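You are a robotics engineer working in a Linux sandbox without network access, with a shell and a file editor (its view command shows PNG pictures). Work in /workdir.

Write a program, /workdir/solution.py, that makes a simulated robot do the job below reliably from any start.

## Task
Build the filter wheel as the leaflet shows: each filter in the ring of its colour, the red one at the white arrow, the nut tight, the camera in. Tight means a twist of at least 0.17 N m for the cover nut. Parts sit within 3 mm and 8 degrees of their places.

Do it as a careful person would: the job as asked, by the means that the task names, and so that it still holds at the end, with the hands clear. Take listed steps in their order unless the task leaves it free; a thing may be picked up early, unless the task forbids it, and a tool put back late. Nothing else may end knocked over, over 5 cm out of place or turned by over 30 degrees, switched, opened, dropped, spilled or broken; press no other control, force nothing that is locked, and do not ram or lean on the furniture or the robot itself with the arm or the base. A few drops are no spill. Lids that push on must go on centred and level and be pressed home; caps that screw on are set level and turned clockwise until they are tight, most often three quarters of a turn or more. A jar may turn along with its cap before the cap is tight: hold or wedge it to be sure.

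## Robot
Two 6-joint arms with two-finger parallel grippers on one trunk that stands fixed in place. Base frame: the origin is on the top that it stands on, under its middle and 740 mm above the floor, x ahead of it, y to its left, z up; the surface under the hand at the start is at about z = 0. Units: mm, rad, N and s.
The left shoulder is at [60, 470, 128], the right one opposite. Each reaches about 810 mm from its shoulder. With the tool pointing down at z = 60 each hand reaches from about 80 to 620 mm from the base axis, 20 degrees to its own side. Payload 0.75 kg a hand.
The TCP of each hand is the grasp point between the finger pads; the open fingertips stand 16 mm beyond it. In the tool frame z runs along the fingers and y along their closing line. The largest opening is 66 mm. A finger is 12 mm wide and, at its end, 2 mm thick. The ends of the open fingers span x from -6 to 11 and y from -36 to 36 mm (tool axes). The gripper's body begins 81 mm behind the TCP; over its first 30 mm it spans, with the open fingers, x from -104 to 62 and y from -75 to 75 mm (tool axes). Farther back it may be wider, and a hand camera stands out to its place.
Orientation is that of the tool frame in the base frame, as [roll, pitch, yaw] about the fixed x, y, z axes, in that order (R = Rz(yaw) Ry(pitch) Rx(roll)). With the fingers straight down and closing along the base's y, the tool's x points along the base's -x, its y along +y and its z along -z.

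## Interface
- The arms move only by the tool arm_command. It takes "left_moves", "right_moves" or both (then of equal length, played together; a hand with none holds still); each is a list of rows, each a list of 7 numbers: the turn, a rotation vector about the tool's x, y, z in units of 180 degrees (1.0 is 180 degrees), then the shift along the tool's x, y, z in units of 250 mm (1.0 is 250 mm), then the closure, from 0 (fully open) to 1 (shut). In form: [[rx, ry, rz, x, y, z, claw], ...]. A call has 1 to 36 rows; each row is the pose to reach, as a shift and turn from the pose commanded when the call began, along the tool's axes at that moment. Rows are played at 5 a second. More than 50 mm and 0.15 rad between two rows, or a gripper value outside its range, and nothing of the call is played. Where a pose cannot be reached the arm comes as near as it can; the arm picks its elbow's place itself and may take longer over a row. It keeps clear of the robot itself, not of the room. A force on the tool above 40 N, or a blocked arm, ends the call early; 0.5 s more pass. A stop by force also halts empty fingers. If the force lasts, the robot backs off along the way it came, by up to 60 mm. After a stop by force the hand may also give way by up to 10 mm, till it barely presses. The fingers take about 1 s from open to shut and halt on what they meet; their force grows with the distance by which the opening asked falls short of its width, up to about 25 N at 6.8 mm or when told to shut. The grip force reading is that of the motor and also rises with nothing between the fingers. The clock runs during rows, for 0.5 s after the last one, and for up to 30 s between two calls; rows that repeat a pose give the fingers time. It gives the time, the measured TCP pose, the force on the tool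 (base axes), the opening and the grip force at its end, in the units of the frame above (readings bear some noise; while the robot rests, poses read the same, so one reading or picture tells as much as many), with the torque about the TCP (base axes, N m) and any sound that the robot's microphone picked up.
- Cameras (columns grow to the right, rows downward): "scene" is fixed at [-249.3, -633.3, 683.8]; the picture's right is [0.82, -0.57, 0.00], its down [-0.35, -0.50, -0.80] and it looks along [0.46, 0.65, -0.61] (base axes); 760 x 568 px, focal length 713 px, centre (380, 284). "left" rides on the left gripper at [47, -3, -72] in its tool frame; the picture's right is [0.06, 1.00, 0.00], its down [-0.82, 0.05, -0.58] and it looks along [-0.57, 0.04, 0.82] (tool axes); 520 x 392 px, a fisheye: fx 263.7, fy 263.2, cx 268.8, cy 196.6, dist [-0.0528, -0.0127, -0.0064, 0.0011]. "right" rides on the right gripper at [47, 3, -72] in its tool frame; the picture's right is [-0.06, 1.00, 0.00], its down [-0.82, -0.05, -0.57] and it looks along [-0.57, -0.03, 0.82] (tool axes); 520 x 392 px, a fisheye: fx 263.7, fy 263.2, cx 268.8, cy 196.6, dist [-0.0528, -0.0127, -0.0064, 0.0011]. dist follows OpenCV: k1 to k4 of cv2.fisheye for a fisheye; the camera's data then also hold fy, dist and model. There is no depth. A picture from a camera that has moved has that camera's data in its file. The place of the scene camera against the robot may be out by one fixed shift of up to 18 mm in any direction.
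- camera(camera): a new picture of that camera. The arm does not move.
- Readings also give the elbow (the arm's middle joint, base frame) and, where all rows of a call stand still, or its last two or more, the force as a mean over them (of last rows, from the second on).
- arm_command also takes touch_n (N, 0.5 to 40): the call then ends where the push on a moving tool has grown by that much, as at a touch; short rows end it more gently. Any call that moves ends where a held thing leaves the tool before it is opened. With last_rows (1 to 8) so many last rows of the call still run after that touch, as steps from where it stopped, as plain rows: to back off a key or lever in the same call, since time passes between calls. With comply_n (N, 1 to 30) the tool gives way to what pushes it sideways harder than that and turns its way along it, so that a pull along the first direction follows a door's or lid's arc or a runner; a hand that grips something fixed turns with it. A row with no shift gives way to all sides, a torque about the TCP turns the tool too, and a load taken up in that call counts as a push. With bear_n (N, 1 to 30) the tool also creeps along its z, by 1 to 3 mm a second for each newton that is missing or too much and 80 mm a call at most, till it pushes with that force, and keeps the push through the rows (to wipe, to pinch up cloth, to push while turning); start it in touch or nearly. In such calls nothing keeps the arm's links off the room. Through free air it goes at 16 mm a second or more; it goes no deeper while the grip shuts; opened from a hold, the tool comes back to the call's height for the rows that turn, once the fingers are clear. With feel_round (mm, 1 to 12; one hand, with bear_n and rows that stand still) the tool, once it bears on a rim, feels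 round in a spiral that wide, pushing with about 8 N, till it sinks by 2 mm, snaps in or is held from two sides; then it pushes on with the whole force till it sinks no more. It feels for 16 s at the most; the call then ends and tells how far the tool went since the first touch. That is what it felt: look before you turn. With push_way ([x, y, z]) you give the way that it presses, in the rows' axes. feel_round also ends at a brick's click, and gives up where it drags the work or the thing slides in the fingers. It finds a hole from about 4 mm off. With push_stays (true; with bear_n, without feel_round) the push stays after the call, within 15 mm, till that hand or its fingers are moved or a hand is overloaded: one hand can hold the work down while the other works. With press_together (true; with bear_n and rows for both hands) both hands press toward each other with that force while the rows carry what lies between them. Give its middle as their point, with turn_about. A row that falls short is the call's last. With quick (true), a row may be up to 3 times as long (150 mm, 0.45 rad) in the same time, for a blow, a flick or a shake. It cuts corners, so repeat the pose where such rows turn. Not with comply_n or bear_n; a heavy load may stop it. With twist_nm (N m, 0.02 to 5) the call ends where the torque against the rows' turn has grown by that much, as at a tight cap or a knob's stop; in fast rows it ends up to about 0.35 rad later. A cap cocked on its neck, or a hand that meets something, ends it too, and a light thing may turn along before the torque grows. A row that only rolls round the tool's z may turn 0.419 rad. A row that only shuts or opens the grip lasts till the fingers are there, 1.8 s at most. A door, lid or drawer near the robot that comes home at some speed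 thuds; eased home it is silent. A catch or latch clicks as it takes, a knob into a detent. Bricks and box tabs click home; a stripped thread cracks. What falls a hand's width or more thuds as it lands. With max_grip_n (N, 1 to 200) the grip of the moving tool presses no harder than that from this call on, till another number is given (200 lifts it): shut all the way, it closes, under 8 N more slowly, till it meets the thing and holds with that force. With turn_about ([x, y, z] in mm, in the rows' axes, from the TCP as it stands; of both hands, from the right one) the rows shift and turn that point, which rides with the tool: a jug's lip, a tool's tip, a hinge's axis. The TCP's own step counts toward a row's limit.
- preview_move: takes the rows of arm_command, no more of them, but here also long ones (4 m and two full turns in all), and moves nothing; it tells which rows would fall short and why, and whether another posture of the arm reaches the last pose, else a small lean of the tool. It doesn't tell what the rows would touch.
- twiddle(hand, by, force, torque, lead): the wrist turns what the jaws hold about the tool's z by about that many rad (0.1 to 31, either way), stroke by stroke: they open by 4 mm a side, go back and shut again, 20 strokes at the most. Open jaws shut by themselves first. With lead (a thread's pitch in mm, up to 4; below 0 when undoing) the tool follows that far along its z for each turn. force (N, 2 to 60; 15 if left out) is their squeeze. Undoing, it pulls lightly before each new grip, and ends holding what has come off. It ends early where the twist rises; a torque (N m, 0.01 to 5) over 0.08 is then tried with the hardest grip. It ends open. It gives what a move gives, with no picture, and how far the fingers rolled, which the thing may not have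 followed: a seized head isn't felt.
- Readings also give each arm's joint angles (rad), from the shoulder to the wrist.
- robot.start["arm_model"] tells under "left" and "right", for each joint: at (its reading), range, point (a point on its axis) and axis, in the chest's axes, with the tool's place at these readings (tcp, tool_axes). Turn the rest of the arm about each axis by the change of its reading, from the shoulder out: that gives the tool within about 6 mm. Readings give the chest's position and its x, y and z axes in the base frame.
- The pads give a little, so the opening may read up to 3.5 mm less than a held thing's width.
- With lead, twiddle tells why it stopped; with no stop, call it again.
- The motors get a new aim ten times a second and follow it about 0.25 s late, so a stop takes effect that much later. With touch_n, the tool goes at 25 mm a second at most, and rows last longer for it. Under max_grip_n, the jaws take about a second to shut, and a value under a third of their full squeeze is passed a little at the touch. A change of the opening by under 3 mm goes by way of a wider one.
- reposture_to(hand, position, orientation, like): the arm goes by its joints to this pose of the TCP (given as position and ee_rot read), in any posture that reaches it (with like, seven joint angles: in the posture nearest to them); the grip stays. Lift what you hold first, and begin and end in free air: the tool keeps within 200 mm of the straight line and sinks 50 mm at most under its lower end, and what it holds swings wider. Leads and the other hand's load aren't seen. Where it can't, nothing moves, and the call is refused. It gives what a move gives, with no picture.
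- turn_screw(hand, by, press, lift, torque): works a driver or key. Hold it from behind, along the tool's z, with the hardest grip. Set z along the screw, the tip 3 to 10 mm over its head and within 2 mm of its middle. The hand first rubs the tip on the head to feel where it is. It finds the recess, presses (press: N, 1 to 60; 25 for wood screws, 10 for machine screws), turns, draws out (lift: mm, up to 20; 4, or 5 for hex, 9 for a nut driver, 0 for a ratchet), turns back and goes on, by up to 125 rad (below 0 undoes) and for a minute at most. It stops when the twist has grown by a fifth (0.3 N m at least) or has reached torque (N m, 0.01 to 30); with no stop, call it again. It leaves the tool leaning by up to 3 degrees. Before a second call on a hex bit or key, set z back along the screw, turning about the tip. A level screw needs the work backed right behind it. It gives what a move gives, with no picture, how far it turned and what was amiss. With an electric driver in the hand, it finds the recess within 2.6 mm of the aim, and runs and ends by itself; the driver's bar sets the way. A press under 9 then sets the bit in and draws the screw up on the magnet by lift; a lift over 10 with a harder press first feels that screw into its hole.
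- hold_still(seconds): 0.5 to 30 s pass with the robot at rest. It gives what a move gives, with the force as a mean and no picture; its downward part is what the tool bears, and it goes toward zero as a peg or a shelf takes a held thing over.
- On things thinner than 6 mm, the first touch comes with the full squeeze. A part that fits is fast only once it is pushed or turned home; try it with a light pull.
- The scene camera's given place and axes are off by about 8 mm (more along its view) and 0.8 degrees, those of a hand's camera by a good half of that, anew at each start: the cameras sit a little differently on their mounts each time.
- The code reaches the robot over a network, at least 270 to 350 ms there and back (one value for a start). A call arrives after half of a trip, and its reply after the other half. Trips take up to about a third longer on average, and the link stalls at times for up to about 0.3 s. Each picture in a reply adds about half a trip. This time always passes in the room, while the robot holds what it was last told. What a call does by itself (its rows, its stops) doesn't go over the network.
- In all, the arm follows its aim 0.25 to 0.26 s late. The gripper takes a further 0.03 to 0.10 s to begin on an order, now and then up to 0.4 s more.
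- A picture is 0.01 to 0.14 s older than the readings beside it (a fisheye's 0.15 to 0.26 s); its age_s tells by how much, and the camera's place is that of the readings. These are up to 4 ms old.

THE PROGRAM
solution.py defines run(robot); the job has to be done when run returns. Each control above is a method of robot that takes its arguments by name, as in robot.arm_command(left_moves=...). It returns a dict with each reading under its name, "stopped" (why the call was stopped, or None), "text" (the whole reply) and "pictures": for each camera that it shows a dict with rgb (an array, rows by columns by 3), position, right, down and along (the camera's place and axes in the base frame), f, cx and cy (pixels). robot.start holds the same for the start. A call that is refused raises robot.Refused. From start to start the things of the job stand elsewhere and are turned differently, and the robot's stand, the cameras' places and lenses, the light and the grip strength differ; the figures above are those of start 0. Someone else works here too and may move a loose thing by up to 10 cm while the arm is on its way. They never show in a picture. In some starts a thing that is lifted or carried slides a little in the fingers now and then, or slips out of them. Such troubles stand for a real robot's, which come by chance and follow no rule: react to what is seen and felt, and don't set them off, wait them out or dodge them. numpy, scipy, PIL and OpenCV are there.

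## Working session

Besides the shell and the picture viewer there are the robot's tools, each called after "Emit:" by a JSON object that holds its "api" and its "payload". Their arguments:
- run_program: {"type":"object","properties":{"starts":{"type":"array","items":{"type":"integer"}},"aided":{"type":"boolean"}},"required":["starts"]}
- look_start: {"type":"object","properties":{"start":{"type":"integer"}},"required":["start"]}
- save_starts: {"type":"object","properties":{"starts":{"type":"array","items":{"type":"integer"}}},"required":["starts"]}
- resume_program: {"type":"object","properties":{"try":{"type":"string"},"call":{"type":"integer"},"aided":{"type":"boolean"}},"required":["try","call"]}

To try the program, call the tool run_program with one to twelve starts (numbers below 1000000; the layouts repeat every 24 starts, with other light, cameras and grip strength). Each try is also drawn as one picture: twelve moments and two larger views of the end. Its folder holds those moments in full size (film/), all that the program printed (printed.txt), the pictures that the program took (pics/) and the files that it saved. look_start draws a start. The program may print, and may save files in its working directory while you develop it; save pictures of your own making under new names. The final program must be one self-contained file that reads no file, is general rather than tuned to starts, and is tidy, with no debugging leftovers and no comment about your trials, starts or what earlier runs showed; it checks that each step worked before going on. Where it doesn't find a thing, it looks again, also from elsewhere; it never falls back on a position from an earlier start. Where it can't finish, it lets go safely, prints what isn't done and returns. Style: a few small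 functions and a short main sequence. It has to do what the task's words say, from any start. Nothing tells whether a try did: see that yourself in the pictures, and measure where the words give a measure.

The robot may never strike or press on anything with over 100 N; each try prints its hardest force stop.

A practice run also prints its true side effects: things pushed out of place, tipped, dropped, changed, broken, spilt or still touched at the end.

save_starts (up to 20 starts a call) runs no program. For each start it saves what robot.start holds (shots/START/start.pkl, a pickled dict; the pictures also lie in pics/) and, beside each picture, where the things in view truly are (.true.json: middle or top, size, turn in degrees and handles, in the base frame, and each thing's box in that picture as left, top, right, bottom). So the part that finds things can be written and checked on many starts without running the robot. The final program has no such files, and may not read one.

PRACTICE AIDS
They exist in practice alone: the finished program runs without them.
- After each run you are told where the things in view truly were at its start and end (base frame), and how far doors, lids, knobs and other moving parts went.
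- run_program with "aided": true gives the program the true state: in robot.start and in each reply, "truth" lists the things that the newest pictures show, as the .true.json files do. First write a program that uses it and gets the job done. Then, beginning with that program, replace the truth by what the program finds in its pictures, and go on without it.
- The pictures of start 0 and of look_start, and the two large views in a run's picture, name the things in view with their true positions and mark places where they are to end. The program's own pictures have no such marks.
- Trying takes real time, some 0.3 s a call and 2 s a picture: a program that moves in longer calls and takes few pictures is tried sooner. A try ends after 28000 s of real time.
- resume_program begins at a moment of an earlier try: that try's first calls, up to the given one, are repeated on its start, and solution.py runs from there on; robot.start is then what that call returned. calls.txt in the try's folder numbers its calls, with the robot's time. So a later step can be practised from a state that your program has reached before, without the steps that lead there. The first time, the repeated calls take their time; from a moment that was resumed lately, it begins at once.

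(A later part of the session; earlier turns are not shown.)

```bash
cd /workdir && cat src/40_arm.py src/50_find.py
```

```text
# ---------------------------------------------------------------- the arms

JOINTS = [0, 1, 3, 4, 5, 6]
FRICTION = np.array([4.5, 9, 7.5, 2, 0.5, 6]) / 1000
SAG = np.array([0, 4.3, 3, 13, 18, 0]) / 1e5
WIDEST, TIP, WRIST, STRETCH = 66, 16.3, 200, 597


def camera_pose(picture):
    return frame(picture["position"], Rotation.from_matrix(np.transpose([picture[k] for k in ("right", "down", "along")])).as_matrix())


def fingers(opening):
    return [(FINGER + opening / 2 * Y) * [1, side, 1] for side in (1, -1)]


class Arm:
    """One arm, with its joints' offsets, its camera's mount and the play that friction leaves in each joint."""

    def __init__(self, robot, side):
        self.robot, self.side, self.sign = robot, side, 1 if side == "left" else -1
        model, chest = robot.start["arm_model"][side], robot.start["chest position"]
        self.zero, self.limits, self.pivots, self.axes = (np.array(model[key])[JOINTS] for key in ("at", "range", "point", "axis"))
        self.pivots, self.axes = self.pivots + chest, unit(self.axes)
        self.home = frame(np.add(model["tcp"], chest), Rotation.from_matrix(np.transpose(model["tool_axes"])).as_matrix())
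        self.offsets, self.slack, self.closure = np.zeros(6), np.zeros(6), 0.0
        self.note(robot.start)
        self.goal, self.load, self.held = self.joints, None, None
        self.mount = self.told_mount = inverse(self.pose) @ camera_pose(robot.start["pictures"][side])

    def forward(self, joints):
        """The tool's pose and Jacobian."""
        moved, axes, pivots = np.eye(4), [], []
        for axis, pivot, angle in zip(self.axes, self.pivots, joints - self.zero):
            axes.append(moved[:3, :3] @ axis)
            pivots.append(carry(moved, pivot))
            step = turn(axis * angle)
            moved = moved @ frame(pivot - step @ pivot, step)
        pose = moved @ self.home
        return pose, np.hstack([np.cross(axes, pose[:3, 3] - pivots), axes]).T

    def solve(self, pose, joints=None):
        """The joint angles for a pose, near the given ones or else with the elbow up; None if it is out of reach."""
        if joints is None:
            bearing = heading(carry(pose, -WRIST * Z) - self.pivots[1])
            roll = wrap(heading(np.cross(pose[:3, 1], Z)) - bearing)
            joints = np.array([-self.sign * bearing, 0.2, 1.6, 0, 1.3, self.sign * roll])
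        for _ in range(25):
            reached, jacobian = self.forward(joints)
            step = np.linalg.solve(jacobian, gap(pose, reached))
            joints = joints + step / max(1, abs(step).max() / 0.35)
            if abs(step).max() < 1e-4:
                return joints
        return None

    def note(self, reply):
        read = {key[len(self.side) + 1:]: value for key, value in reply.items() if key.startswith(self.side)}
        pose = frame(read["position"], Rotation.from_euler("xyz", read["ee_rot"]).as_matrix())
        self.joints = self.solve(pose, np.array(read["joint angles"])[JOINTS])
        self.opening, self.force, self.torque, self.reply = read["opening"], np.array(read["force"]), np.array(read["ft_torque"]), reply

    @property
    def pose(self):
        return self.forward(self.joints + self.offsets)[0]

    def within_reach(self, pose, stretch=STRETCH):
        """The pose, drawn in towards the shoulder if the arm would be all but stretched."""
        wrist = carry(pose, -WRIST * Z) - self.pivots[1]
        return shifted(pose, -unit(wrist * [1, 1, 0]) * 1.2 * max(np.linalg.norm(wrist) - stretch, 0))

    def aim(self, joints, slack):
        """The pose to command so that the joints come to rest at these readings."""
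        pose, jacobian = self.forward(joints)
        lever = jacobian[2] - 130 * np.cross(jacobian[3:].T, pose[:3, 2])[:, 2]
        return self.forward(joints + SAG * lever + slack)[0]

    def send(self, rows, **options):
        """Plays (turn, shift) rows with the present closure. Gives the reason if they were stopped."""
        rows = [[*np.divide(row[:3], np.pi), *np.divide(row[3:], 250), self.closure] for row in rows]
        self.note(self.robot.arm_command(**{self.side + "_moves": np.array(rows).tolist()}, **options))
        if self.reply["stopped"]:
            self.goal, self.slack = self.joints, np.zeros(6)
        return self.reply["stopped"]

    def play(self, poses, rest=1, keep=0.0, **options):
        """Plays tool poses as rows, each aimed ahead of the friction. Of the last miss the share `keep` is not made up for."""
        joints, slack, rows = self.joints + keep * (self.goal - self.joints), self.slack, []
        origin = inverse(self.aim(joints, slack))
        for pose in poses:
            goal = self.solve(pose, joints + self.offsets)
            if goal is None:
                raise Trouble("a pose is out of reach")
            way = np.clip((goal - self.offsets - joints) / 0.0012, -1, 1)
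            slack, joints = slack + way ** 2 * (np.sign(way) * FRICTION - slack), goal - self.offsets
            row = origin @ self.aim(joints, slack)
            rows.append([*turn_vector(row), *row[:3, 3]])
        self.goal, self.slack = joints, slack
        return self.send(rows + rows[-1:] * rest, **options)

    def move(self, pose, step=35, rest=1, **options):
        """Goes straight to a pose, turning the way that the joints allow."""
        while True:
            start, here, goal = self.joints + self.offsets, self.pose[:3, 3], self.solve(pose)
            if goal is None:
                raise Trouble("a pose is out of reach")
            turns = [self.forward(start + (goal - start) * share)[0][:3, :3] for share in np.linspace(0, 1, 7)]
            angle = sum(np.linalg.norm(turn_vector(a.T @ b)) for a, b in zip(turns, turns[1:]))
            count = int(max(np.linalg.norm(pose[:3, 3] - here) / step, angle / 0.11)) + 1
            shares = np.arange(1, count + 1)[:min(30, int(2.6 / max(angle, 1e-6) * count))] / count
            poses = [self.within_reach(frame(here + (pose[:3, 3] - here) * share, self.forward(start + (goal - start) * share)[0][:3, :3]),
                                       STRETCH + 5) for share in shares]
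            if self.play(poses, rest, **options):
                raise Trouble(f"the {self.side} hand was {self.reply['stopped']}")
            if len(shares) == count:
                return

    def creep(self, pose, point, keep=0.6):
        """A fine move that takes a point of the tool to its place in the pose; sideways it goes by the wrist, which sticks least."""
        here = self.forward(self.joints + keep * (self.goal - self.joints) + self.offsets)[0]
        miss, lever, twist = carry(pose, point) - carry(here, point), here[:3, :3] @ (point + WRIST * Z), gap(pose, here)[3:]
        miss[2] *= abs(miss[2]) > 1.2
        axes = turn(Z * twist[2]) @ swing(unit(lever), unit(lever + miss * [1, 1, 0])) @ here[:3, :3]
        axes = axes if np.linalg.norm(turn_vector(axes.T @ pose[:3, :3])) < 0.018 else pose[:3, :3]
        if self.play([frame(carry(here, point) + miss - axes @ point, axes)], keep=keep):
            raise Trouble(f"the {self.side} hand was {self.reply['stopped']}")

    def settle(self, pose, point=TIP * Z, within=0.7):
        """Corrects small misses till the point of the tool rests at its place."""
        for _ in range(6):
            if np.linalg.norm((carry(pose, point) - carry(self.pose, point)) * [1, 1, 0.35]) < within:
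                break
            self.creep(pose, point, 0.4)

    def roll(self, angle, step, **options):
        """Turns the hand about its own axis."""
        angles = np.linspace(0, angle, int(abs(angle) / step) + 2)[1:]
        stopped = self.send([[0, 0, at, 0, 0, 0] for at in [*angles, angle]], **options)
        self.goal = self.joints
        return stopped

    def grip(self, opening):
        self.closure = float(np.clip(1 - opening / WIDEST, 0, 1))
        self.send([np.zeros(6)] * 3)

    def look(self):
        picture = self.robot.camera(camera=self.side)["pictures"][self.side]
        self.joints = self.solve(camera_pose(picture) @ inverse(self.told_mount), self.joints)
        return self.view(picture, self.joints)

    def view(self, picture, joints):
        """The picture as seen from these joint readings, with the fingers left out."""
        tool = self.forward(joints + self.offsets)[0]
        view = View(picture, tool @ self.mount)
        view.picture, view.joints = picture, joints
        for finger in fingers(self.opening):
            view.hide(carry(tool, finger), 3)
        return view


# ---------------------------------------------------------------- finding things

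TABLE, BOARD = np.array([[-60, -600], [560, 620]]), 9


def grid_of(corners, step, height):
    places = np.mgrid[corners[0, 0]:corners[1, 0]:step, corners[0, 1]:corners[1, 1]:step].transpose(1, 2, 0)
    return np.dstack([places, np.full(places.shape[:2], height)])


def fuse(views, colour, places):
    """How much each place of a grid looks like the colour over all views, and whether it is seen."""
    seen = sum(view.from_above(view.clear, places) for view in views)
    return sum(view.from_above(view.share(colour), places) for view in views) / (seen + 0.02), seen / (seen + 0.02)


def blobs(views, part, corners, count=3):
    """The places between the corners that look most like the part, by colour and size."""
    step, rim = min(3.0, part.radius / 6), 1.1 * part.radius + 14
    places = grid_of(corners + [[-rim], [rim]], step, 5 + 0.7 * min(part.height, 36))
    like, seen = fuse(views, part.colour, places)
    radii = step * np.hypot(*np.indices([2 * int(rim / step) + 1] * 2) - int(rim / step))
    inner, outer = (radii < part.radius) * (0.3 + 2 * (radii / 72) ** 4), 1.0 * (abs(radii - rim + 5) < 5)
    match = sum(sign * cv2.filter2D(like, -1, kernel) / np.maximum(cv2.filter2D(seen, -1, kernel), 0.55 * kernel.sum())
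                for sign, kernel in ((1, inner), (-0.8, outer)))
    match *= ((places[..., :2] > corners[0]) & (places[..., :2] < corners[1])).all(-1)
    for _ in range(count):
        best = np.unravel_index(match.argmax(), match.shape)
        if match[best] > 0.12:
            yield places[best]
        match *= np.linalg.norm(places - places[best], axis=-1) > 1.7 * part.radius


def around(place, reach):
    return place[:2] + np.array([[-reach], [reach]])


def spot(views, part, corners):
    """Fits of the part at its likeliest places between the corners, the best first."""
    fits = []
    for place in blobs(views, part, corners):
        best = sorted(views, key=lambda view: np.linalg.norm(view.pose[:3, 3] - place) / (view.shows(view.project(place[None]))[0] + 0.1))[:2]
        fits.append(max((Fit(best, part.shape, guess, part.spread, 3 + part.radius / 10) for guess in part.guesses(place)),
                        key=lambda fit: fit.score))
    return sorted(fits, key=lambda fit: -fit.score)


def find_fingers(arm, views):
    """Corrects the camera's mount by the fingers, which stay dark and still in every picture."""
    picture = dict(views[0].picture, rgb=np.max([view.rgb for view in views], 0))
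    fit = Fit([View(picture, arm.mount)], finger_shape, np.eye(4), [5, 5, 6, 0.007, 0.007, 0.007], 14)
    if fit.score < 0.6:
        raise Trouble(f"the {arm.side} camera does not show the fingers")
    arm.mount = inverse(fit.pose) @ arm.mount


def calibrate(arms, sightings):
    """Finds the joints' offsets and cameras' mounts with which all (arm, view, fit) sightings of the housing agree. Gives its pose."""
    base, tips = levelled(sightings[0][2].pose), frame(TIP * Z)
    base[2, 3] = BOARD
    spread = np.array([[0.03, 0.02, 0.02, 0.05, 0.03, 0.04] + [0.3] * 3 + [0.004] * 3] * 2 + [[50, 50, 1.5, 0.002, 0.002, 1] * 2])
    floor = np.diag(np.square([0.3, 0.3, 0.3, 0.002, 0.002, 0.002]))
    weights = [np.linalg.inv(np.linalg.cholesky(np.linalg.inv(fit.certainty + 1e-3 * np.eye(6)) + floor)) for _, _, fit in sightings]

    def unpack(values):
        *rows, last = values.reshape(3, 12) * spread
        return {arm: (row[:6], nudge(tips, row[6:]) @ inverse(tips) @ arm.mount) for arm, row in zip(arms, rows)}, nudge(base, last[:6])

    def misses(values):
        trial, housing = unpack(values)
        return np.concatenate([values] + [
            weight @ gap(arm.forward(view.joints + trial[arm][0])[0] @ trial[arm][1] @ inverse(view.pose) @ fit.pose, housing)
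            for weight, (arm, view, fit) in zip(weights, sightings)])

    found, housing = unpack(least_squares(misses, np.zeros(36), loss="soft_l1", f_scale=2, ftol=1e-5).x)
    for arm in arms:
        arm.offsets, arm.mount = found[arm]
    return housing
```

```bash
cd /workdir && cat src/60_plan.py src/70_look.py
```

```text
# ---------------------------------------------------------------- planning

SPINS = np.arange(24) * np.pi / 12


@functools.cache
def hand_points(opening):
    """Points on the fingers, the gripper's body, its camera and the wrist, in the tool frame."""
    blades = [[x, side * (opening / 2 + y), TIP - back] for back in [*range(0, 20, 4), *range(20, 75, 8)] for side in (1, -1)
              for x in np.linspace(-2 - 0.37 * back, 8.5 + 0.2 * back, 4) for y in (back / 10, np.interp(back, [0, 42, 50], [2, 22, 45]))]
    return np.vstack([blades, [*itertools.product(np.linspace(-104, 62, 8), np.linspace(-75, 75, 7), (-81, -111))],
                      [*itertools.product((45, 65, 78), (-22, 0, 22), (-64,))], [*itertools.product((-45, 45), (-45, 45), (-160, -200, -240))]])


def grip_pose(part, spin, lean):
    """The tool's pose in the part's frame when it pinches the part's axis."""
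    axes = turn(Z * spin) @ turn(Y * lean) @ DOWN
    pinch = np.array([0 if part.name == "nut" and not lean else 3, 0, TIP - 5 * lean ** 2])
    return frame((part.grip[1] + 5 * abs(np.sin(lean))) * Z - axes @ pinch, axes)


def gaze(arm, place, roll, lean, side, offset):
    """The pose that has the place at this offset in the tool frame; roll and leans count from the arm's own bearing."""
    axes = turn(Z * heading(place - arm.pivots[1])) @ turn([side * arm.sign, -lean, 0]) @ turn(Z * roll * arm.sign) @ DOWN
    return frame(place - axes @ offset, axes)


def lookout(arm, bearing=0.1, roll=0.0):
    """A pose high over the table on a circle round the shoulder."""
    place = arm.pivots[1] * [1, 1, 0] + turn(Z * bearing * arm.sign) @ [310, 0, 230]
    return frame(place, turn(Z * (bearing + roll) * arm.sign) @ turn(Y * 0.25) @ DOWN)


class Bench:
    """The arms, the parts and what else stands in the way."""
    ground = grid_of(TABLE + [[-200], [200]], 4, 0)

    def __init__(self, robot):
        self.arms, self.parts = [Arm(robot, "left"), Arm(robot, "right")], all_parts()
        self.housing, self.board, self.heights = self.parts["housing"], None, np.zeros(self.ground.shape[:2])
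        self.tight = False

    def map_clutter(self, views):
        """Takes each wide thing behind the board for a wedge that rises away from the robot, as the leaflet does."""
        taken = fuse(views, "not wood", self.ground)[0] > 0.7
        for part in self.parts.values():
            if part.pose is not None:
                taken &= np.linalg.norm((self.ground - part.middle())[..., :2], axis=-1) > part.radius
        taken &= self.ground[..., 0] > self.board[0, 3] + 105
        taken = binary_opening(binary_closing(taken, np.ones((3, 3))), np.ones((3, 3)))
        taken = binary_opening(binary_fill_holes(taken), np.ones((12, 18)))
        run = 4 * np.cumsum(np.maximum.accumulate(taken), 0)
        self.heights = maximum_filter((run > 0) * np.minimum(45 + 2 * run, 270), 5)

    def intrusion(self, points):
        """How deep each point lies in something, or below zero how far it is from the nearest thing."""
        cells = np.clip((points[:, :2] - self.ground[0, 0, :2]) / 4 + 0.5, 0, np.subtract(self.heights.shape, 1)).astype(int)
        x, y, z = carry(inverse(self.board), points).T
        depths = [self.heights[cells[:, 0], cells[:, 1]] - points[:, 2], np.min([100 - abs(x), 360 - abs(y), -z], 0)]
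        solids = [(np.eye(4), [(0, 52, 110), (0, 35, 900)])] + [(frame(arm.pivots[1] * [1, 1, 0]), [(0, 80, 150)]) for arm in self.arms]
        for pose, bulk in solids + [(part.pose, part.bulk) for part in self.parts.values() if part.pose is not None]:
            x, y, z = carry(inverse(pose), points).T
            depths += [np.minimum(radius - np.hypot(x - middle, y), height / 2 - abs(z - height / 2)) for middle, radius, height in bulk]
        return np.max(depths, 0)

    def crowding(self, pose, opening):
        """By how much the hand comes nearer to something than it should."""
        points = hand_points(opening)
        return (self.intrusion(carry(pose, points)) + np.minimum(2 + 0.1 * (TIP - points[:, 2]), 12)).max()

    def cost(self, arm, pose, opening=WIDEST):
        """How awkward a pose is: crowded, leaning, far off or near the joints' limits. From 30 on it is not to be used."""
        crowding, wrist = self.crowding(pose, opening), carry(pose, -WRIST * Z) + 25 * Z - arm.pivots[1]
        cost = (5 * max(crowding, 0) + 0.2 * max(crowding + 6, 0) + 2 * (1 + pose[2, 2])
                + np.interp(np.linalg.norm(wrist), [550, 585, 602, 612], [0, 2, 10, 30]) + max(170 - np.hypot(*wrist[:2]), 0) / 2)
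        joints = arm.solve(pose) if cost < 30 else None
        if joints is None:
            return max(cost, 30) + 70
        margin = min(abs(joints[4]) - 0.2, *(joints - arm.limits[:, 0]), *(arm.limits[:, 1] - joints))
        return cost + 200 * max(0.2 - margin, 0) + 0.15 * joints[5] ** 2 + joints[3] ** 2

    def easiest(self, arm, poses, opening=WIDEST):
        return min(poses, key=lambda pose: self.cost(arm, pose, opening))

    def plan_grip(self, arm, part, seat, leans):
        """The grip that best suits both where the part lies and its seat, with its cost."""
        options = []
        for lean in {*leans, *np.negative(leans)}:
            grips = [grip_pose(part, spin, lean) for spin in SPINS]
            takes, puts = (np.array([self.cost(arm, pose @ grip, part.grip[0] + 12) for grip in grips]) for pose in (part.pose, seat))
            options += zip(takes + (puts.min() if part.round else puts) + 12 * lean ** 2, grips)
        return min(options, key=lambda option: option[0])

    def free_place(self, arm):
        """The roomiest place on the arm's half of the board."""
        places = carry(self.board, [[x, y * arm.sign, 0] for x in (-60, -30, 0, 30) for y in range(130, 320, 20)])
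        others = [(part.middle(), part.radius) for part in self.parts.values() if part.pose is not None]
        return frame(max(places, key=lambda place: min(np.linalg.norm(place - middle) - radius for middle, radius in others)))

    def call(self, arm):
        """Parks the other arm and gives this one."""
        for other in self.arms:
            if other is not arm and np.linalg.norm(gap(other.pose, lookout(other))[:3]) > 40:
                self.travel(other, lookout(other))
        return arm

    def seat(self, part):
        base, offset, _ = SEATS[part.name]
        return self.parts[base].pose @ frame(offset)

    def blocked(self, arm, start, end):
        """Whether the hand or its load would come too near something between two poses."""
        change = gap(end, start)
        for share in np.linspace(0, 1, int(np.linalg.norm(change * [1, 1, 1, 80, 80, 80]) / 12) + 2):
            pose = nudge(start, share * change)
            lowest = carry(pose @ arm.held, arm.load.hull) if arm.load else carry(pose, hand_points(WIDEST)[:64])
            if max(self.crowding(pose, WIDEST) + 3, self.intrusion(lowest).max() + 14) > 0:
                return True
        return False

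    def travel(self, arm, pose):
        """Goes up, across and down to a pose, no higher than needed, and by way of the board if the straight way is blocked."""
        middle = gaze(arm, carry(self.board, [-30, 190 * arm.sign, 0]), 0, 0, 0, 50 * Z)
        for stops, height in itertools.product(([arm.pose, pose], [arm.pose, middle, pose]), range(50, 190, 20)):
            way = [arm.within_reach(shifted(stop, Z * max(0, height - stop[2, 3]))) for stop in stops]
            if not any(self.blocked(arm, *leg) for leg in zip(way, way[1:])):
                break
        else:
            LOG("no clear way")  #D
        if len(way) > 2: LOG("detour", height)  #D
        for stop in way:
            if min(np.linalg.norm(gap(stop, other) * [1, 1, 1, 100, 100, 100]) for other in (arm.pose, pose)) > 5:
                arm.move(stop, rest=0)
        arm.move(arm.within_reach(pose), step=25)


# ---------------------------------------------------------------- looking

SWEEP = [(0.2, -1.57), (-0.25, -1.57), (-0.7, -1.57), (-1.15, -1.57), (-1.6, -1.57), (-1.4, 1.57), (-0.95, 1.57), (-0.5, 1.57), (-0.05, 1.57)]
GAZES = [(0, 0.3, 0, 190), (1, 0.5, -0.2, 130), (2, 0.2, 0.2, 120), (0, 0.1, 0, 115), (-2, 0.2, -0.2, 120), (-1, 0.5, 0.2, 130), (0, 0.3, 0, 120)]
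SURE = 0.5
MIDDLE = np.array([[120, -200], [400, 220]])


def look_from(arm, poses):
    views = []
    for pose in poses:
        arm.move(pose)
        views.append(arm.look())
    return views


def sweep(arm):
    return look_from(arm, [lookout(arm, *stop) for stop in SWEEP])


def survey(bench):
    """Looks over the table with both hands, calibrates both arms on the housing and notes where everything is."""
    housing, wide, close, sightings = bench.housing, [], [], []
    bench.arms[1].move(lookout(bench.arms[1], roll=-1.57))
    for arm in bench.arms:
        views = sweep(arm)
        find_fingers(arm, views)
        wide += [(arm, view) for view in views]
        fits = [fit for view in views[3:7] for fit in spot([arm.view(view.picture, view.joints)], housing, MIDDLE)]
        place = max(fits, key=lambda fit: fit.score).pose[:3, 3] * [1, 1, 0] + BOARD * Z
        for view in look_from(arm, [gaze(arm, place, *angles, distance * Z) for *angles, distance in GAZES]):
            close.append((arm, view))
            sightings += [(arm, view, fit) for fit in spot([view], housing, around(place, 45))[:1] if fit.score > 0.62]
        arm.move(shifted(arm.pose, 60 * Z), rest=0)
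        arm.move(lookout(arm), rest=0)
    housing.pose = calibrate(bench.arms, sightings)
    close = [(arm, arm.view(view.picture, view.joints)) for arm, view in close]
    sightings = [(arm, view, Fit([view], housing.shape, housing.pose, housing.spread)) for arm, view in close]
    housing.pose = calibrate(bench.arms, [sighting for sighting in sightings if sighting[2].score > 0.55])
    bench.board, views = housing.pose, [arm.view(view.picture, view.joints) for arm, view in wide]
    for part in bench.parts.values():
        if part is not housing:
            part.leads = [fit.pose for fit in spot(views, part, TABLE)]
            part.pose = part.leads[0] if part.leads else None
            LOG("lead", part.name, *[ERR(bench, part, pose) for pose in part.leads])  #D
    bench.map_clutter(views)


def inspect(bench, arm, place, distance):
    """Two views of a place from different sides."""
    views = []
    for rolls, offset in (((-0.6, 0, 0.6), [-30, 0, distance + 28]), ((-2, -1.2, 1.2, 2), [3, 0, distance])):
        bench.travel(arm, bench.easiest(arm, [gaze(arm, place, roll, lean, side, offset) for roll in rolls
                                              for lean in (0, 0.3, -0.25) for side in (0, 0.3, -0.3)]))
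        views.append(arm.look())
    return views


def find(bench, part):
    """Looks closely where the part is thought to be; failing that, around there and then over the whole table.
    Gives the arm that found it and that arm's views of it."""
    leads, sweeps = [part.pose] * (part.pose is not None) + part.leads[1:], bench.arms * 2
    for _ in range(14):
        while sweeps and not leads:
            arm = bench.call(sweeps.pop(-1 if part.name in ORDER[-3:] else 0))
            bench.travel(arm, lookout(arm))
            leads = [fit.pose for fit in spot(sweep(arm), part, TABLE)]
        if not leads:
            break
        part.pose, part.leads = leads.pop(0), []
        place = part.middle()
        arm = bench.call(min(bench.arms, key=lambda arm: np.linalg.norm(arm.pivots[1] - place)))
        views = inspect(bench, arm, place, 75 + max(part.radius, part.height) / 2)
        fits = spot(views[1:], part, around(place, 130))
        fits = [Fit(views, part.shape, fit.pose, part.spread) for fit in fits[:1]] + fits
        LOG("find", part.name, place, *["%.2f %s |" % (fit.score, ERR(bench, part, fit.pose)) for fit in fits])  #D
        for view in views: SHOT("find", view, part, fits[0] if fits else None)  #D
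        if fits and fits[0].score > SURE and np.linalg.norm(part.middle(fits[0].pose) - place) < 35:
            part.pose = fits[0].pose
            return arm, views
        leads = [fit.pose for fit in fits[1:] if fit.score > 0.35 and np.linalg.norm(part.middle(fit.pose) - place) > 10] + leads
        part.pose = None
    raise Trouble(f"the {part.name} part is nowhere to be seen")


def check_grip(arm, spread=(2.5, 0.4, 2.5, 0.02, 0.12, 0.05)):
    """Looks how the held part sits in the fingers now. Gives the view, with that part left out."""
    part, view = arm.load, arm.look()
    base, view.pose = view.pose, arm.mount
    fit = max((Fit([view], part.shape, arm.held, np.array(spread), search) for search in (2.5, 7)), key=lambda fit: fit.score)
    SHOT("hand", view, part, fit)  #D
    LOG("in hand", part.name, "%.2f" % fit.score, gap(fit.pose, arm.held) * [1, 1, 1, 57, 57, 57], "open", arm.opening)  #D
    if fit.score < 0.3 or abs(arm.opening - part.grip[0] + 1) > 3:
        raise Trouble(f"the {part.name} part is not properly in the fingers")
    arm.held = fit.pose
    view.hide(carry(arm.held, part.hull), 3)
    view.pose = base
    return view


def refit(bench, views, names):
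    """Fits those of the named parts that are on the wheel, from the top down, each hiding what lies behind it. Gives their scores."""
    scores = {}
    for part in (bench.parts[name] for name in names if name == "housing" or bench.parts[name].placed):
        fit = Fit(views, filter_top if part.name in FILTERS else part.shape, part.pose, part.spread * [0.4, 0.4, 0.4, 0.5, 0.5, 0.3], 2.5)
        if fit.score < SURE:
            fit = max(fit, Fit(views, part.shape, part.pose, part.spread, 10), key=lambda fit: fit.score)
        for view in views: SHOT("refit", view, part, fit)  #D
        LOG("  refit", part.name, "%.2f" % fit.score, gap(fit.pose, part.pose) * [1, 1, 1, 57, 57, 57])  #D
        scores[part.name] = fit.score
        if fit.score > 0.35:
            part.pose = fit.pose
        for view in views:
            view.hide(carry(part.pose, part.hull), 2)
    return scores


def review(bench, arm):
    """Looks at the wheel and notes which of the parts in sight sit as they should."""
    views = inspect(bench, arm, bench.housing.pose[:3, 3] + 21 * Z, 115)
    scores = refit(bench, views, ("camera", "nut", "cover", "housing") if bench.parts["cover"].placed else (*FILTERS, "disc", "housing"))
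    for part in (bench.parts[name] for name in scores if name != "housing"):
        miss = inverse(bench.seat(part)) @ part.pose
        part.placed = scores[part.name] > 0.35 and np.linalg.norm(miss[:2, 3]) < 8
        part.seated = (part.placed and np.linalg.norm(miss[:2, 3]) < 2 and abs(miss[2, 3]) < 2.5 and tilt(miss) < 0.1
                       and (part.round or abs(heading(miss[:3, 0])) < 0.04) and (part.name != "nut" or bench.tight))
        LOG("  review", part.name, part.seated, miss[:3, 3], "tilt", np.degrees(tilt(miss)), "yaw", np.degrees(heading(miss[:3, 0])) * (not part.round), TRUE(part.name))  #D
    LOG("  housing", TRUE("housing"))  #D
```

```bash
cd /workdir && cat src/80_work.py dbg.py; cat dev.py sh.py
```

```text
# ---------------------------------------------------------------- handling

TAPS = [np.zeros(6)] * 2 + [np.r_[radius * turn(Z * 2.4 * k)[:, 0], 0, 0, 0.008 * radius * (-1) ** k]
                            for k, radius in enumerate([1, 1, 1, 1.5, 1.5, 2, 2, 2])]
THREAD, TIGHT = 6.3, 0.3


def grasp(bench, arm, part, grip, views):
    """Closes the fingers on the part, looking once more that it is still there."""
    bench.travel(arm, part.pose @ grip @ frame(-(35 + part.height / 2) * Z))
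    views, shape = [*views, arm.look()], filter_top if part.placed and part.name in FILTERS else part.shape
    fit, last = (Fit(some, shape, part.pose, part.spread, 3) for some in (views, views[-1:]))
    LOG("hover %.2f %.2f" % (fit.score, last.score), ERR(bench, part, fit.pose)); SHOT("hover", views[-1], part, last)  #D
    if last.score < 0.35 or np.linalg.norm(part.middle(last.pose) - part.middle(fit.pose)) > 5:
        raise Trouble(f"the {part.name} part is no longer where it was")
    level = part.round and tilt(fit.pose) < 0.1
    part.pose = frame(part.middle(fit.pose) - part.height / 2 * Z, levelled(fit.pose)[:3, :3]) if level else fit.pose
    tool = part.pose @ grip
    arm.grip(part.grip[0] + 12)
    above = arm.within_reach(tool @ frame(-(15 + part.height / 3) * Z))
    arm.move(above, step=10)
    arm.settle(above, within=1.2)
    arm.move(tool, step=4, touch_n=15)
    arm.settle(tool, within=0.6)
    LOG("at grip", gap(arm.pose, tool) * [1, 1, 1, 57, 57, 57])  #D
    close(arm, part, inverse(arm.pose) @ part.pose)


def close(arm, part, held):
    arm.grip(0)
    arm.load, arm.held, part.pose = part, shifted(held, -Y * carry(held, part.grip[1] * Z)[1]), None
    check_grip(arm)


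def release(arm):
    """Opens the fingers and draws them back."""
    part, arm.load = arm.load, None
    if part:
        part.pose = arm.pose @ arm.held
        arm.grip(part.grip[0] + 12)
    arm.move(arm.within_reach(arm.pose @ frame(-45 * Z)), step=10, rest=0)
    arm.grip(WIDEST)


def height_over(arm, seat):
    return gap(arm.pose @ arm.held, seat)[2]


def lower(arm, seat):
    """Feeds the held part down towards the seat till it bears. Gives the height that is left."""
    aimed = height = height_over(arm, seat)
    while aimed > -14 and height - aimed < (1.5 if arm.force[2] > 6 else 6):
        keep, aimed = 0.6 if height - aimed < 2 else 1, aimed - 3
        arm.creep(shifted(seat, aimed * Z) @ inverse(arm.held), arm.held[:3, 3], keep)
        height = height_over(arm, seat)
        if aimed < 14 or height - aimed > 1.5: LOG("    down", aimed, gap(arm.pose @ arm.held, seat) * [1, 1, 1, 57, 57, 57], arm.force)  #D
    return height


def carry_over(bench, arm, seat, height):
    """Takes the held part to this height over the seat. Gives the turn about its axis that suits the arm best."""
    spins = [frame(axes=turn(Z * spin)) for spin in (SPINS if arm.load.round else [0])]
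    spin = min(spins, key=lambda spin: bench.cost(arm, seat @ spin @ inverse(arm.held), arm.load.grip[0] + 12))
    arm.move(arm.within_reach(shifted(arm.pose, (25 + SEATS[arm.load.name][2] * arm.load.placed) * Z)), step=8, rest=0)
    check_grip(arm)
    bench.travel(arm, shifted(seat, height * Z) @ spin @ inverse(arm.held))
    return spin


def set_down(bench, arm, place):
    """Stands the held part on a free place."""
    place = place @ carry_over(bench, arm, place, 30)
    check_grip(arm)
    arm.move(shifted(place, 8 * Z) @ inverse(arm.held), step=8)
    lower(arm, place)
    arm.load.placed = False
    release(arm)


def insert(bench, arm, part):
    """Brings the held part onto its seat. Where it catches, lifts it a little, looks again and tries close by."""
    (base, _, entry), seat = SEATS[part.name], bench.seat(part)
    spin = frame(axes=levelled(inverse(seat) @ arm.pose @ arm.held)[:3, :3]) if part.round else np.eye(4)
    height = min(height_over(arm, seat), entry) if part.placed else entry
    if not part.placed:
        spin = carry_over(bench, arm, seat, entry + 20)
    for tap in TAPS:
        view = check_grip(arm)
        if part.round:
            refit(bench, [view], [name for name in (*FILTERS * (base == "disc"), "nut", base) if name != part.name])
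        seat = nudge(bench.seat(part) @ spin, tap)
        above = shifted(seat, (height + 3.5) * Z) @ inverse(arm.held)
        arm.move(above, step=5)
        arm.settle(above, arm.held[:3, 3], 0.5)
        LOG("over seat", gap(arm.pose @ arm.held, seat) * [1, 1, 1, 57, 57, 57], TRUE(part.name), TRUE(base))  #D
        height = lower(arm, seat)
        if not part.round and 3 < height < entry - 4:
            arm.send([np.zeros(6)] * 3, bear_n=6, feel_round=3, push_way=(-arm.pose[2, :3]).tolist())
            arm.goal, height = arm.joints, height_over(arm, seat)
            LOG("felt", gap(arm.pose @ arm.held, seat) * [1, 1, 1, 57, 57, 57], arm.force)  #D
        if -4 < height < 2.3 + THREAD * (part.name == "nut"):
            part.placed = True
            return
        arm.move(shifted(arm.pose, 8 * Z), step=4)
    raise Trouble(f"the {part.name} part does not go onto its seat")


def screw(bench, arm, nut):
    """Turns the nut clockwise, stroke by stroke, till it is tight."""
    way = np.sign(arm.forward(arm.joints)[1][3:, 5] @ arm.pose[:3, 2])
    for _ in range(14):
        while (room := 2.85 - way * arm.joints[5]) > 0.1:
            stopped = arm.roll(min(room, 2), 0.1, twist_nm=TIGHT)
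            LOG("  turned", arm.joints[5], "twist %.2f" % (arm.torque @ arm.pose[:3, 2]), arm.force, height_over(arm, bench.seat(nut)), stopped)  #D
            if stopped:
                arm.look(); LOG("  tight?", TRUE("nut"), TRUE("housing"))  #D
                for k in range(5):  #D
                    arm.roll(0.03, 0.01); LOG("  more %.3f" % arm.joints[5], "twist %.2f" % (arm.torque @ arm.pose[:3, 2])); arm.look(); LOG(TRUE("nut"), TRUE("housing"))  #D
                bench.tight = True
                return
        nut.pose, arm.load = arm.pose @ arm.held, None
        arm.grip(nut.grip[0] + 12)
        for _ in range(2):
            arm.roll(-2.8, 0.35)
        view = arm.look()
        fit = Fit([view], nut.shape, nut.pose, np.array([3, 3, 2, 0.01, 0.01, 1]), 4)
        tool = frame(carry(fit.pose, (nut.grip[1] + TIP) * Z), swing(arm.pose[:3, 2], -bench.seat(nut)[:3, 2]) @ arm.pose[:3, :3])
        LOG("regrip %.2f" % fit.score, gap(arm.pose, tool) * [1, 1, 1, 57, 57, 57], TRUE("nut"), TRUE("housing")); SHOT("regrip", view, nut, fit)  #D
        arm.settle(tool, within=0.6)
        close(arm, nut, inverse(arm.pose) @ fit.pose)
    raise Trouble("the nut does not get tight")


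def fit_part(bench, part):
    """Takes the part to its seat; one that cannot be gripped for that is first stood upright on the board."""
    arm, views = find(bench, part)
    cost, grip = bench.plan_grip(arm, part, bench.seat(part), [0] if part.name == "nut" else [0, 0.15, 0.3, 0.45])
    place = bench.free_place(arm) if cost > 45 else None
    LOG("cost", cost, "lean", np.degrees(np.pi - tilt(grip)))  #D
    if place is not None:
        cost, grip = bench.plan_grip(arm, part, place, np.arange(0, 1.2, 0.16))
        LOG("staging cost", cost, "lean", np.degrees(np.pi - tilt(grip)), place[:3, 3])  #D
    if cost > 70:
        raise Trouble(f"there is no room to grip the {part.name} part")
    grasp(bench, arm, part, grip, views)
    if place is not None:
        return set_down(bench, arm, place)
    insert(bench, arm, part)
    if part.name == "nut":
        screw(bench, arm, part)
    release(arm)
    review(bench, arm)


def let_go(bench):
    """Empties the hands: what is still held is put down on the board, unless it is already on its seat."""
    for arm in bench.arms:
        arm.send([np.zeros(6)])
        if arm.load and arm.opening > 8 and not arm.load.placed:
            set_down(bench, arm, bench.free_place(arm))
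        elif arm.closure:
            release(arm)


def run(robot):
    bench, tries = Bench(robot), dict.fromkeys(ORDER, 0)
    survey(bench)
    while todo := [name for name in ORDER if not bench.parts[name].seated]:
        tries[todo[0]] += 1
        if tries[todo[0]] > 6:
            print("Not done:", ", ".join(todo))
            break
        LOG("=====", todo[0], tries[todo[0]])  #D
        try:
            if todo[0] == "cover":
                review(bench, bench.call(bench.arms[1]))
            fit_part(bench, bench.parts[todo[0]])
        except Trouble as trouble:
            LOG("TROUBLE", trouble)  #D
            let_go(bench)
    for arm in bench.arms:
        bench.travel(arm, lookout(arm))


import os, pickle, time
np.set_printoptions(suppress=True, precision=1, linewidth=200)
_N = {'housing': 'wheel housing', 'disc': 'filter disc', 'cover': 'wheel cover', 'nut': 'cover nut', 'camera': 'planet camera', **{c: c + ' filter' for c in FILTERS}}
_T, _S, _C = {}, [], [0, 0.0]
_F = open('log.txt', 'w', buffering=1)
def LOG(*a):
    print('%4d %4.0f' % tuple(_C), *[('%.1f' % x if isinstance(x, float) else x) for x in a], file=_F)
def ERR(bench, part, pose):
    c = carry(pose, Z * {'disc': 10.5, 'cover': 15.5, 'housing': 29.5}.get(part.name, part.height / 2))
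    t, h = _T.get(_N[part.name]), _T.get('wheel housing')
    s = 'tilt %.1f' % np.degrees(tilt(pose))
    if t is None or h is None: return '%s %s' % (c, s)
    H = bench.housing.pose
    c = carry(frame([264.6, h['centre'][1], 9]) @ inverse(H), c)
    return 'err %s %s/%d' % (c - t['centre'], s, t['tilt'])
def TRUE(name):
    t = _T.get(_N[name]); return t and (t['centre'], t['yaw'], t['tilt'], t['foot_top_z'])
def SHOT(tag, view, part, fit):
    _S.append((_C[0], tag, part.name, view.picture, view.pose, view.clear, None if fit is None else (fit.pose, fit.score)))
_P = []
def PLAYED(*a): _P.append((_C[0],) + a)
class _Robot:
    def __init__(self, robot):
        self._r, self.start, self.Refused = robot, robot.start, robot.Refused
        for t in robot.start.get('truth', []): _T[t['name']] = t
    def __getattr__(self, name):
        def call(**k):
            _C[0] += 1
            r = getattr(self._r, name)(**k)
            for t in r.get('truth') or []: _T[t['name']] = t
            _C[1] = r.get('clock', _C[1])
            if r.get('stopped') or name not in ('arm_command', 'camera') or 'feel_round' in k or 'sound' in r['text'].lower() or 'hear' in r['text'].lower():
                LOG('   >', name, ' '.join(l for l in r['text'].split('\n') if not l.startswith(('left_', 'right_', 'chest', 'clock', 'left joints', 'right joints')))[:500])
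            return r
        return call
_run = run
def run(robot):
    t0 = time.process_time()
    try: _run(_Robot(robot))
    except Exception:
        import traceback; LOG(traceback.format_exc()); print('EXC', traceback.format_exc()[-200:])
    finally:
        LOG('cpu', time.process_time() - t0); pickle.dump(_S, open('shots.pkl', 'wb')); pickle.dump(_P, open('plays.pkl', 'wb'))
import glob,pickle,json,sys,time
for f in sorted(glob.glob('/workdir/src/[1-8]*.py')): exec(compile(open(f).read(),f,'exec'))
np.set_printoptions(suppress=True,precision=2,linewidth=180)
def campose(p):
    return frame(p['position'],Rotation.from_matrix(np.array([p['right'],p['down'],p['along']]).T).as_matrix())
def draw(view,items,sc=2,box=None,txt=''):
    im=(255*(view.rgb[...,::-1]/255.)**0.8).astype(np.uint8); im[~view.clear]=im[~view.clear]//2+40
    im=cv2.resize(im,None,fx=sc,fy=sc,interpolation=cv2.INTER_CUBIC); U=[]
    for shape,pose in items:
        u=view.project(carry(pose,shape(carry(inverse(pose),view.pose[:3,3]))[:,:3])); U.append(u)
        for a in u: cv2.circle(im,(int((a[0]+.5)*sc*16),int((a[1]+.5)*sc*16)),12,(255,0,255),-1,cv2.LINE_AA,4)
    if np.isscalar(box):
        c=np.clip(np.median(np.vstack(U),0),[box,box],[520-box,392-box]); box=[c[0]-box,c[1]-box,c[0]+box,c[1]+box]
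    if box is not None: box=[int(b*sc) for b in box]; im=im[box[1]:box[3],box[0]:box[2]]
    im=np.ascontiguousarray(im[::-1,::-1]); cv2.putText(im,txt,(2,12),0,0.42,(0,255,255),1); return im
def grid(ims,cols,fn='v/a.png'):
    h=max(i.shape[0] for i in ims); w=max(i.shape[1] for i in ims); rows=(len(ims)+cols-1)//cols
    M=np.zeros((rows*h,cols*w,3),np.uint8)
    for k,i in enumerate(ims):
        r,c=divmod(k,cols); M[r*h:r*h+i.shape[0],c*w:c*w+i.shape[1]]=i
    cv2.imwrite(fn,M)
class Rb: pass
def truth(s):
    T={}
    for c in ['scene','left','right']:
        for t in json.load(open(f'/workdir/shots/{s%24}/pics/000_{c}.true.json'))['things']: T.setdefault(t['name'],t)
    N={'housing':'wheel housing','disc':'filter disc','cover':'wheel cover','nut':'cover nut','camera':'planet camera',**{c:c+' filter' for c in FILTERS},'leaflet':'filter wheel leaflet'}
    return {k:T.get(n) for k,n in N.items()}
SS=[25,27,28,29,31,36,37,39,40,44,46,47]
NAMES={'housing':'wheel housing','disc':'filter disc','cover':'wheel cover','nut':'cover nut','camera':'planet camera',**{c:c+' filter' for c in FILTERS}}
def load(s):
    st,LOG=pickle.load(open(f'/workdir/runs/009_start{s}/log.pkl','rb')); rb=Rb(); rb.start=st; out={}
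    for side in('left','right'):
        A=Arm(rb,side); L=[l for l in LOG if l[0]==side]
        find_fingers(A,[A.view(l[2],l[3]) for l in L if l[1]=='survey']); out[side]=(A,L)
    return out
def crop(v,c,half,n=130):
    u=v.project(np.array(c,float)); d=np.linalg.norm(v.pose[:3,3]-c); w=int(2*half*264/d)
    im=cv2.getRectSubPix(np.uint8(v.rgb),(w,w),tuple(map(float,u)))[::-1,::-1,::-1]
    return cv2.resize(im,(n,n),interpolation=cv2.INTER_CUBIC)
from dev import *
# usage: sh.py rundir [tags] [names] [box]
P=all_parts(); ims=[]
a=sys.argv+['']*4
for d in a[1].split(','):
  for c,tag,n,pic,pose,clear,fit in pickle.load(open(f'runs/{d}/shots.pkl','rb')):
    if (a[2] and tag not in a[2].split(',')) or (a[3] and n not in a[3].split(',')): continue
    v=View(pic,pose); v.clear=clear; box=int(a[4] or 70)
    ims.append(draw(v,[(P[n].shape,fit[0])] if fit else [],sc=min(3,140/box) if box else 1,box=box if fit and box else None,txt='%d %s %s %.2f'%(c,tag,n,fit[1] if fit else 0)))
print(len(ims)); grid(ims[-30:],5)
```

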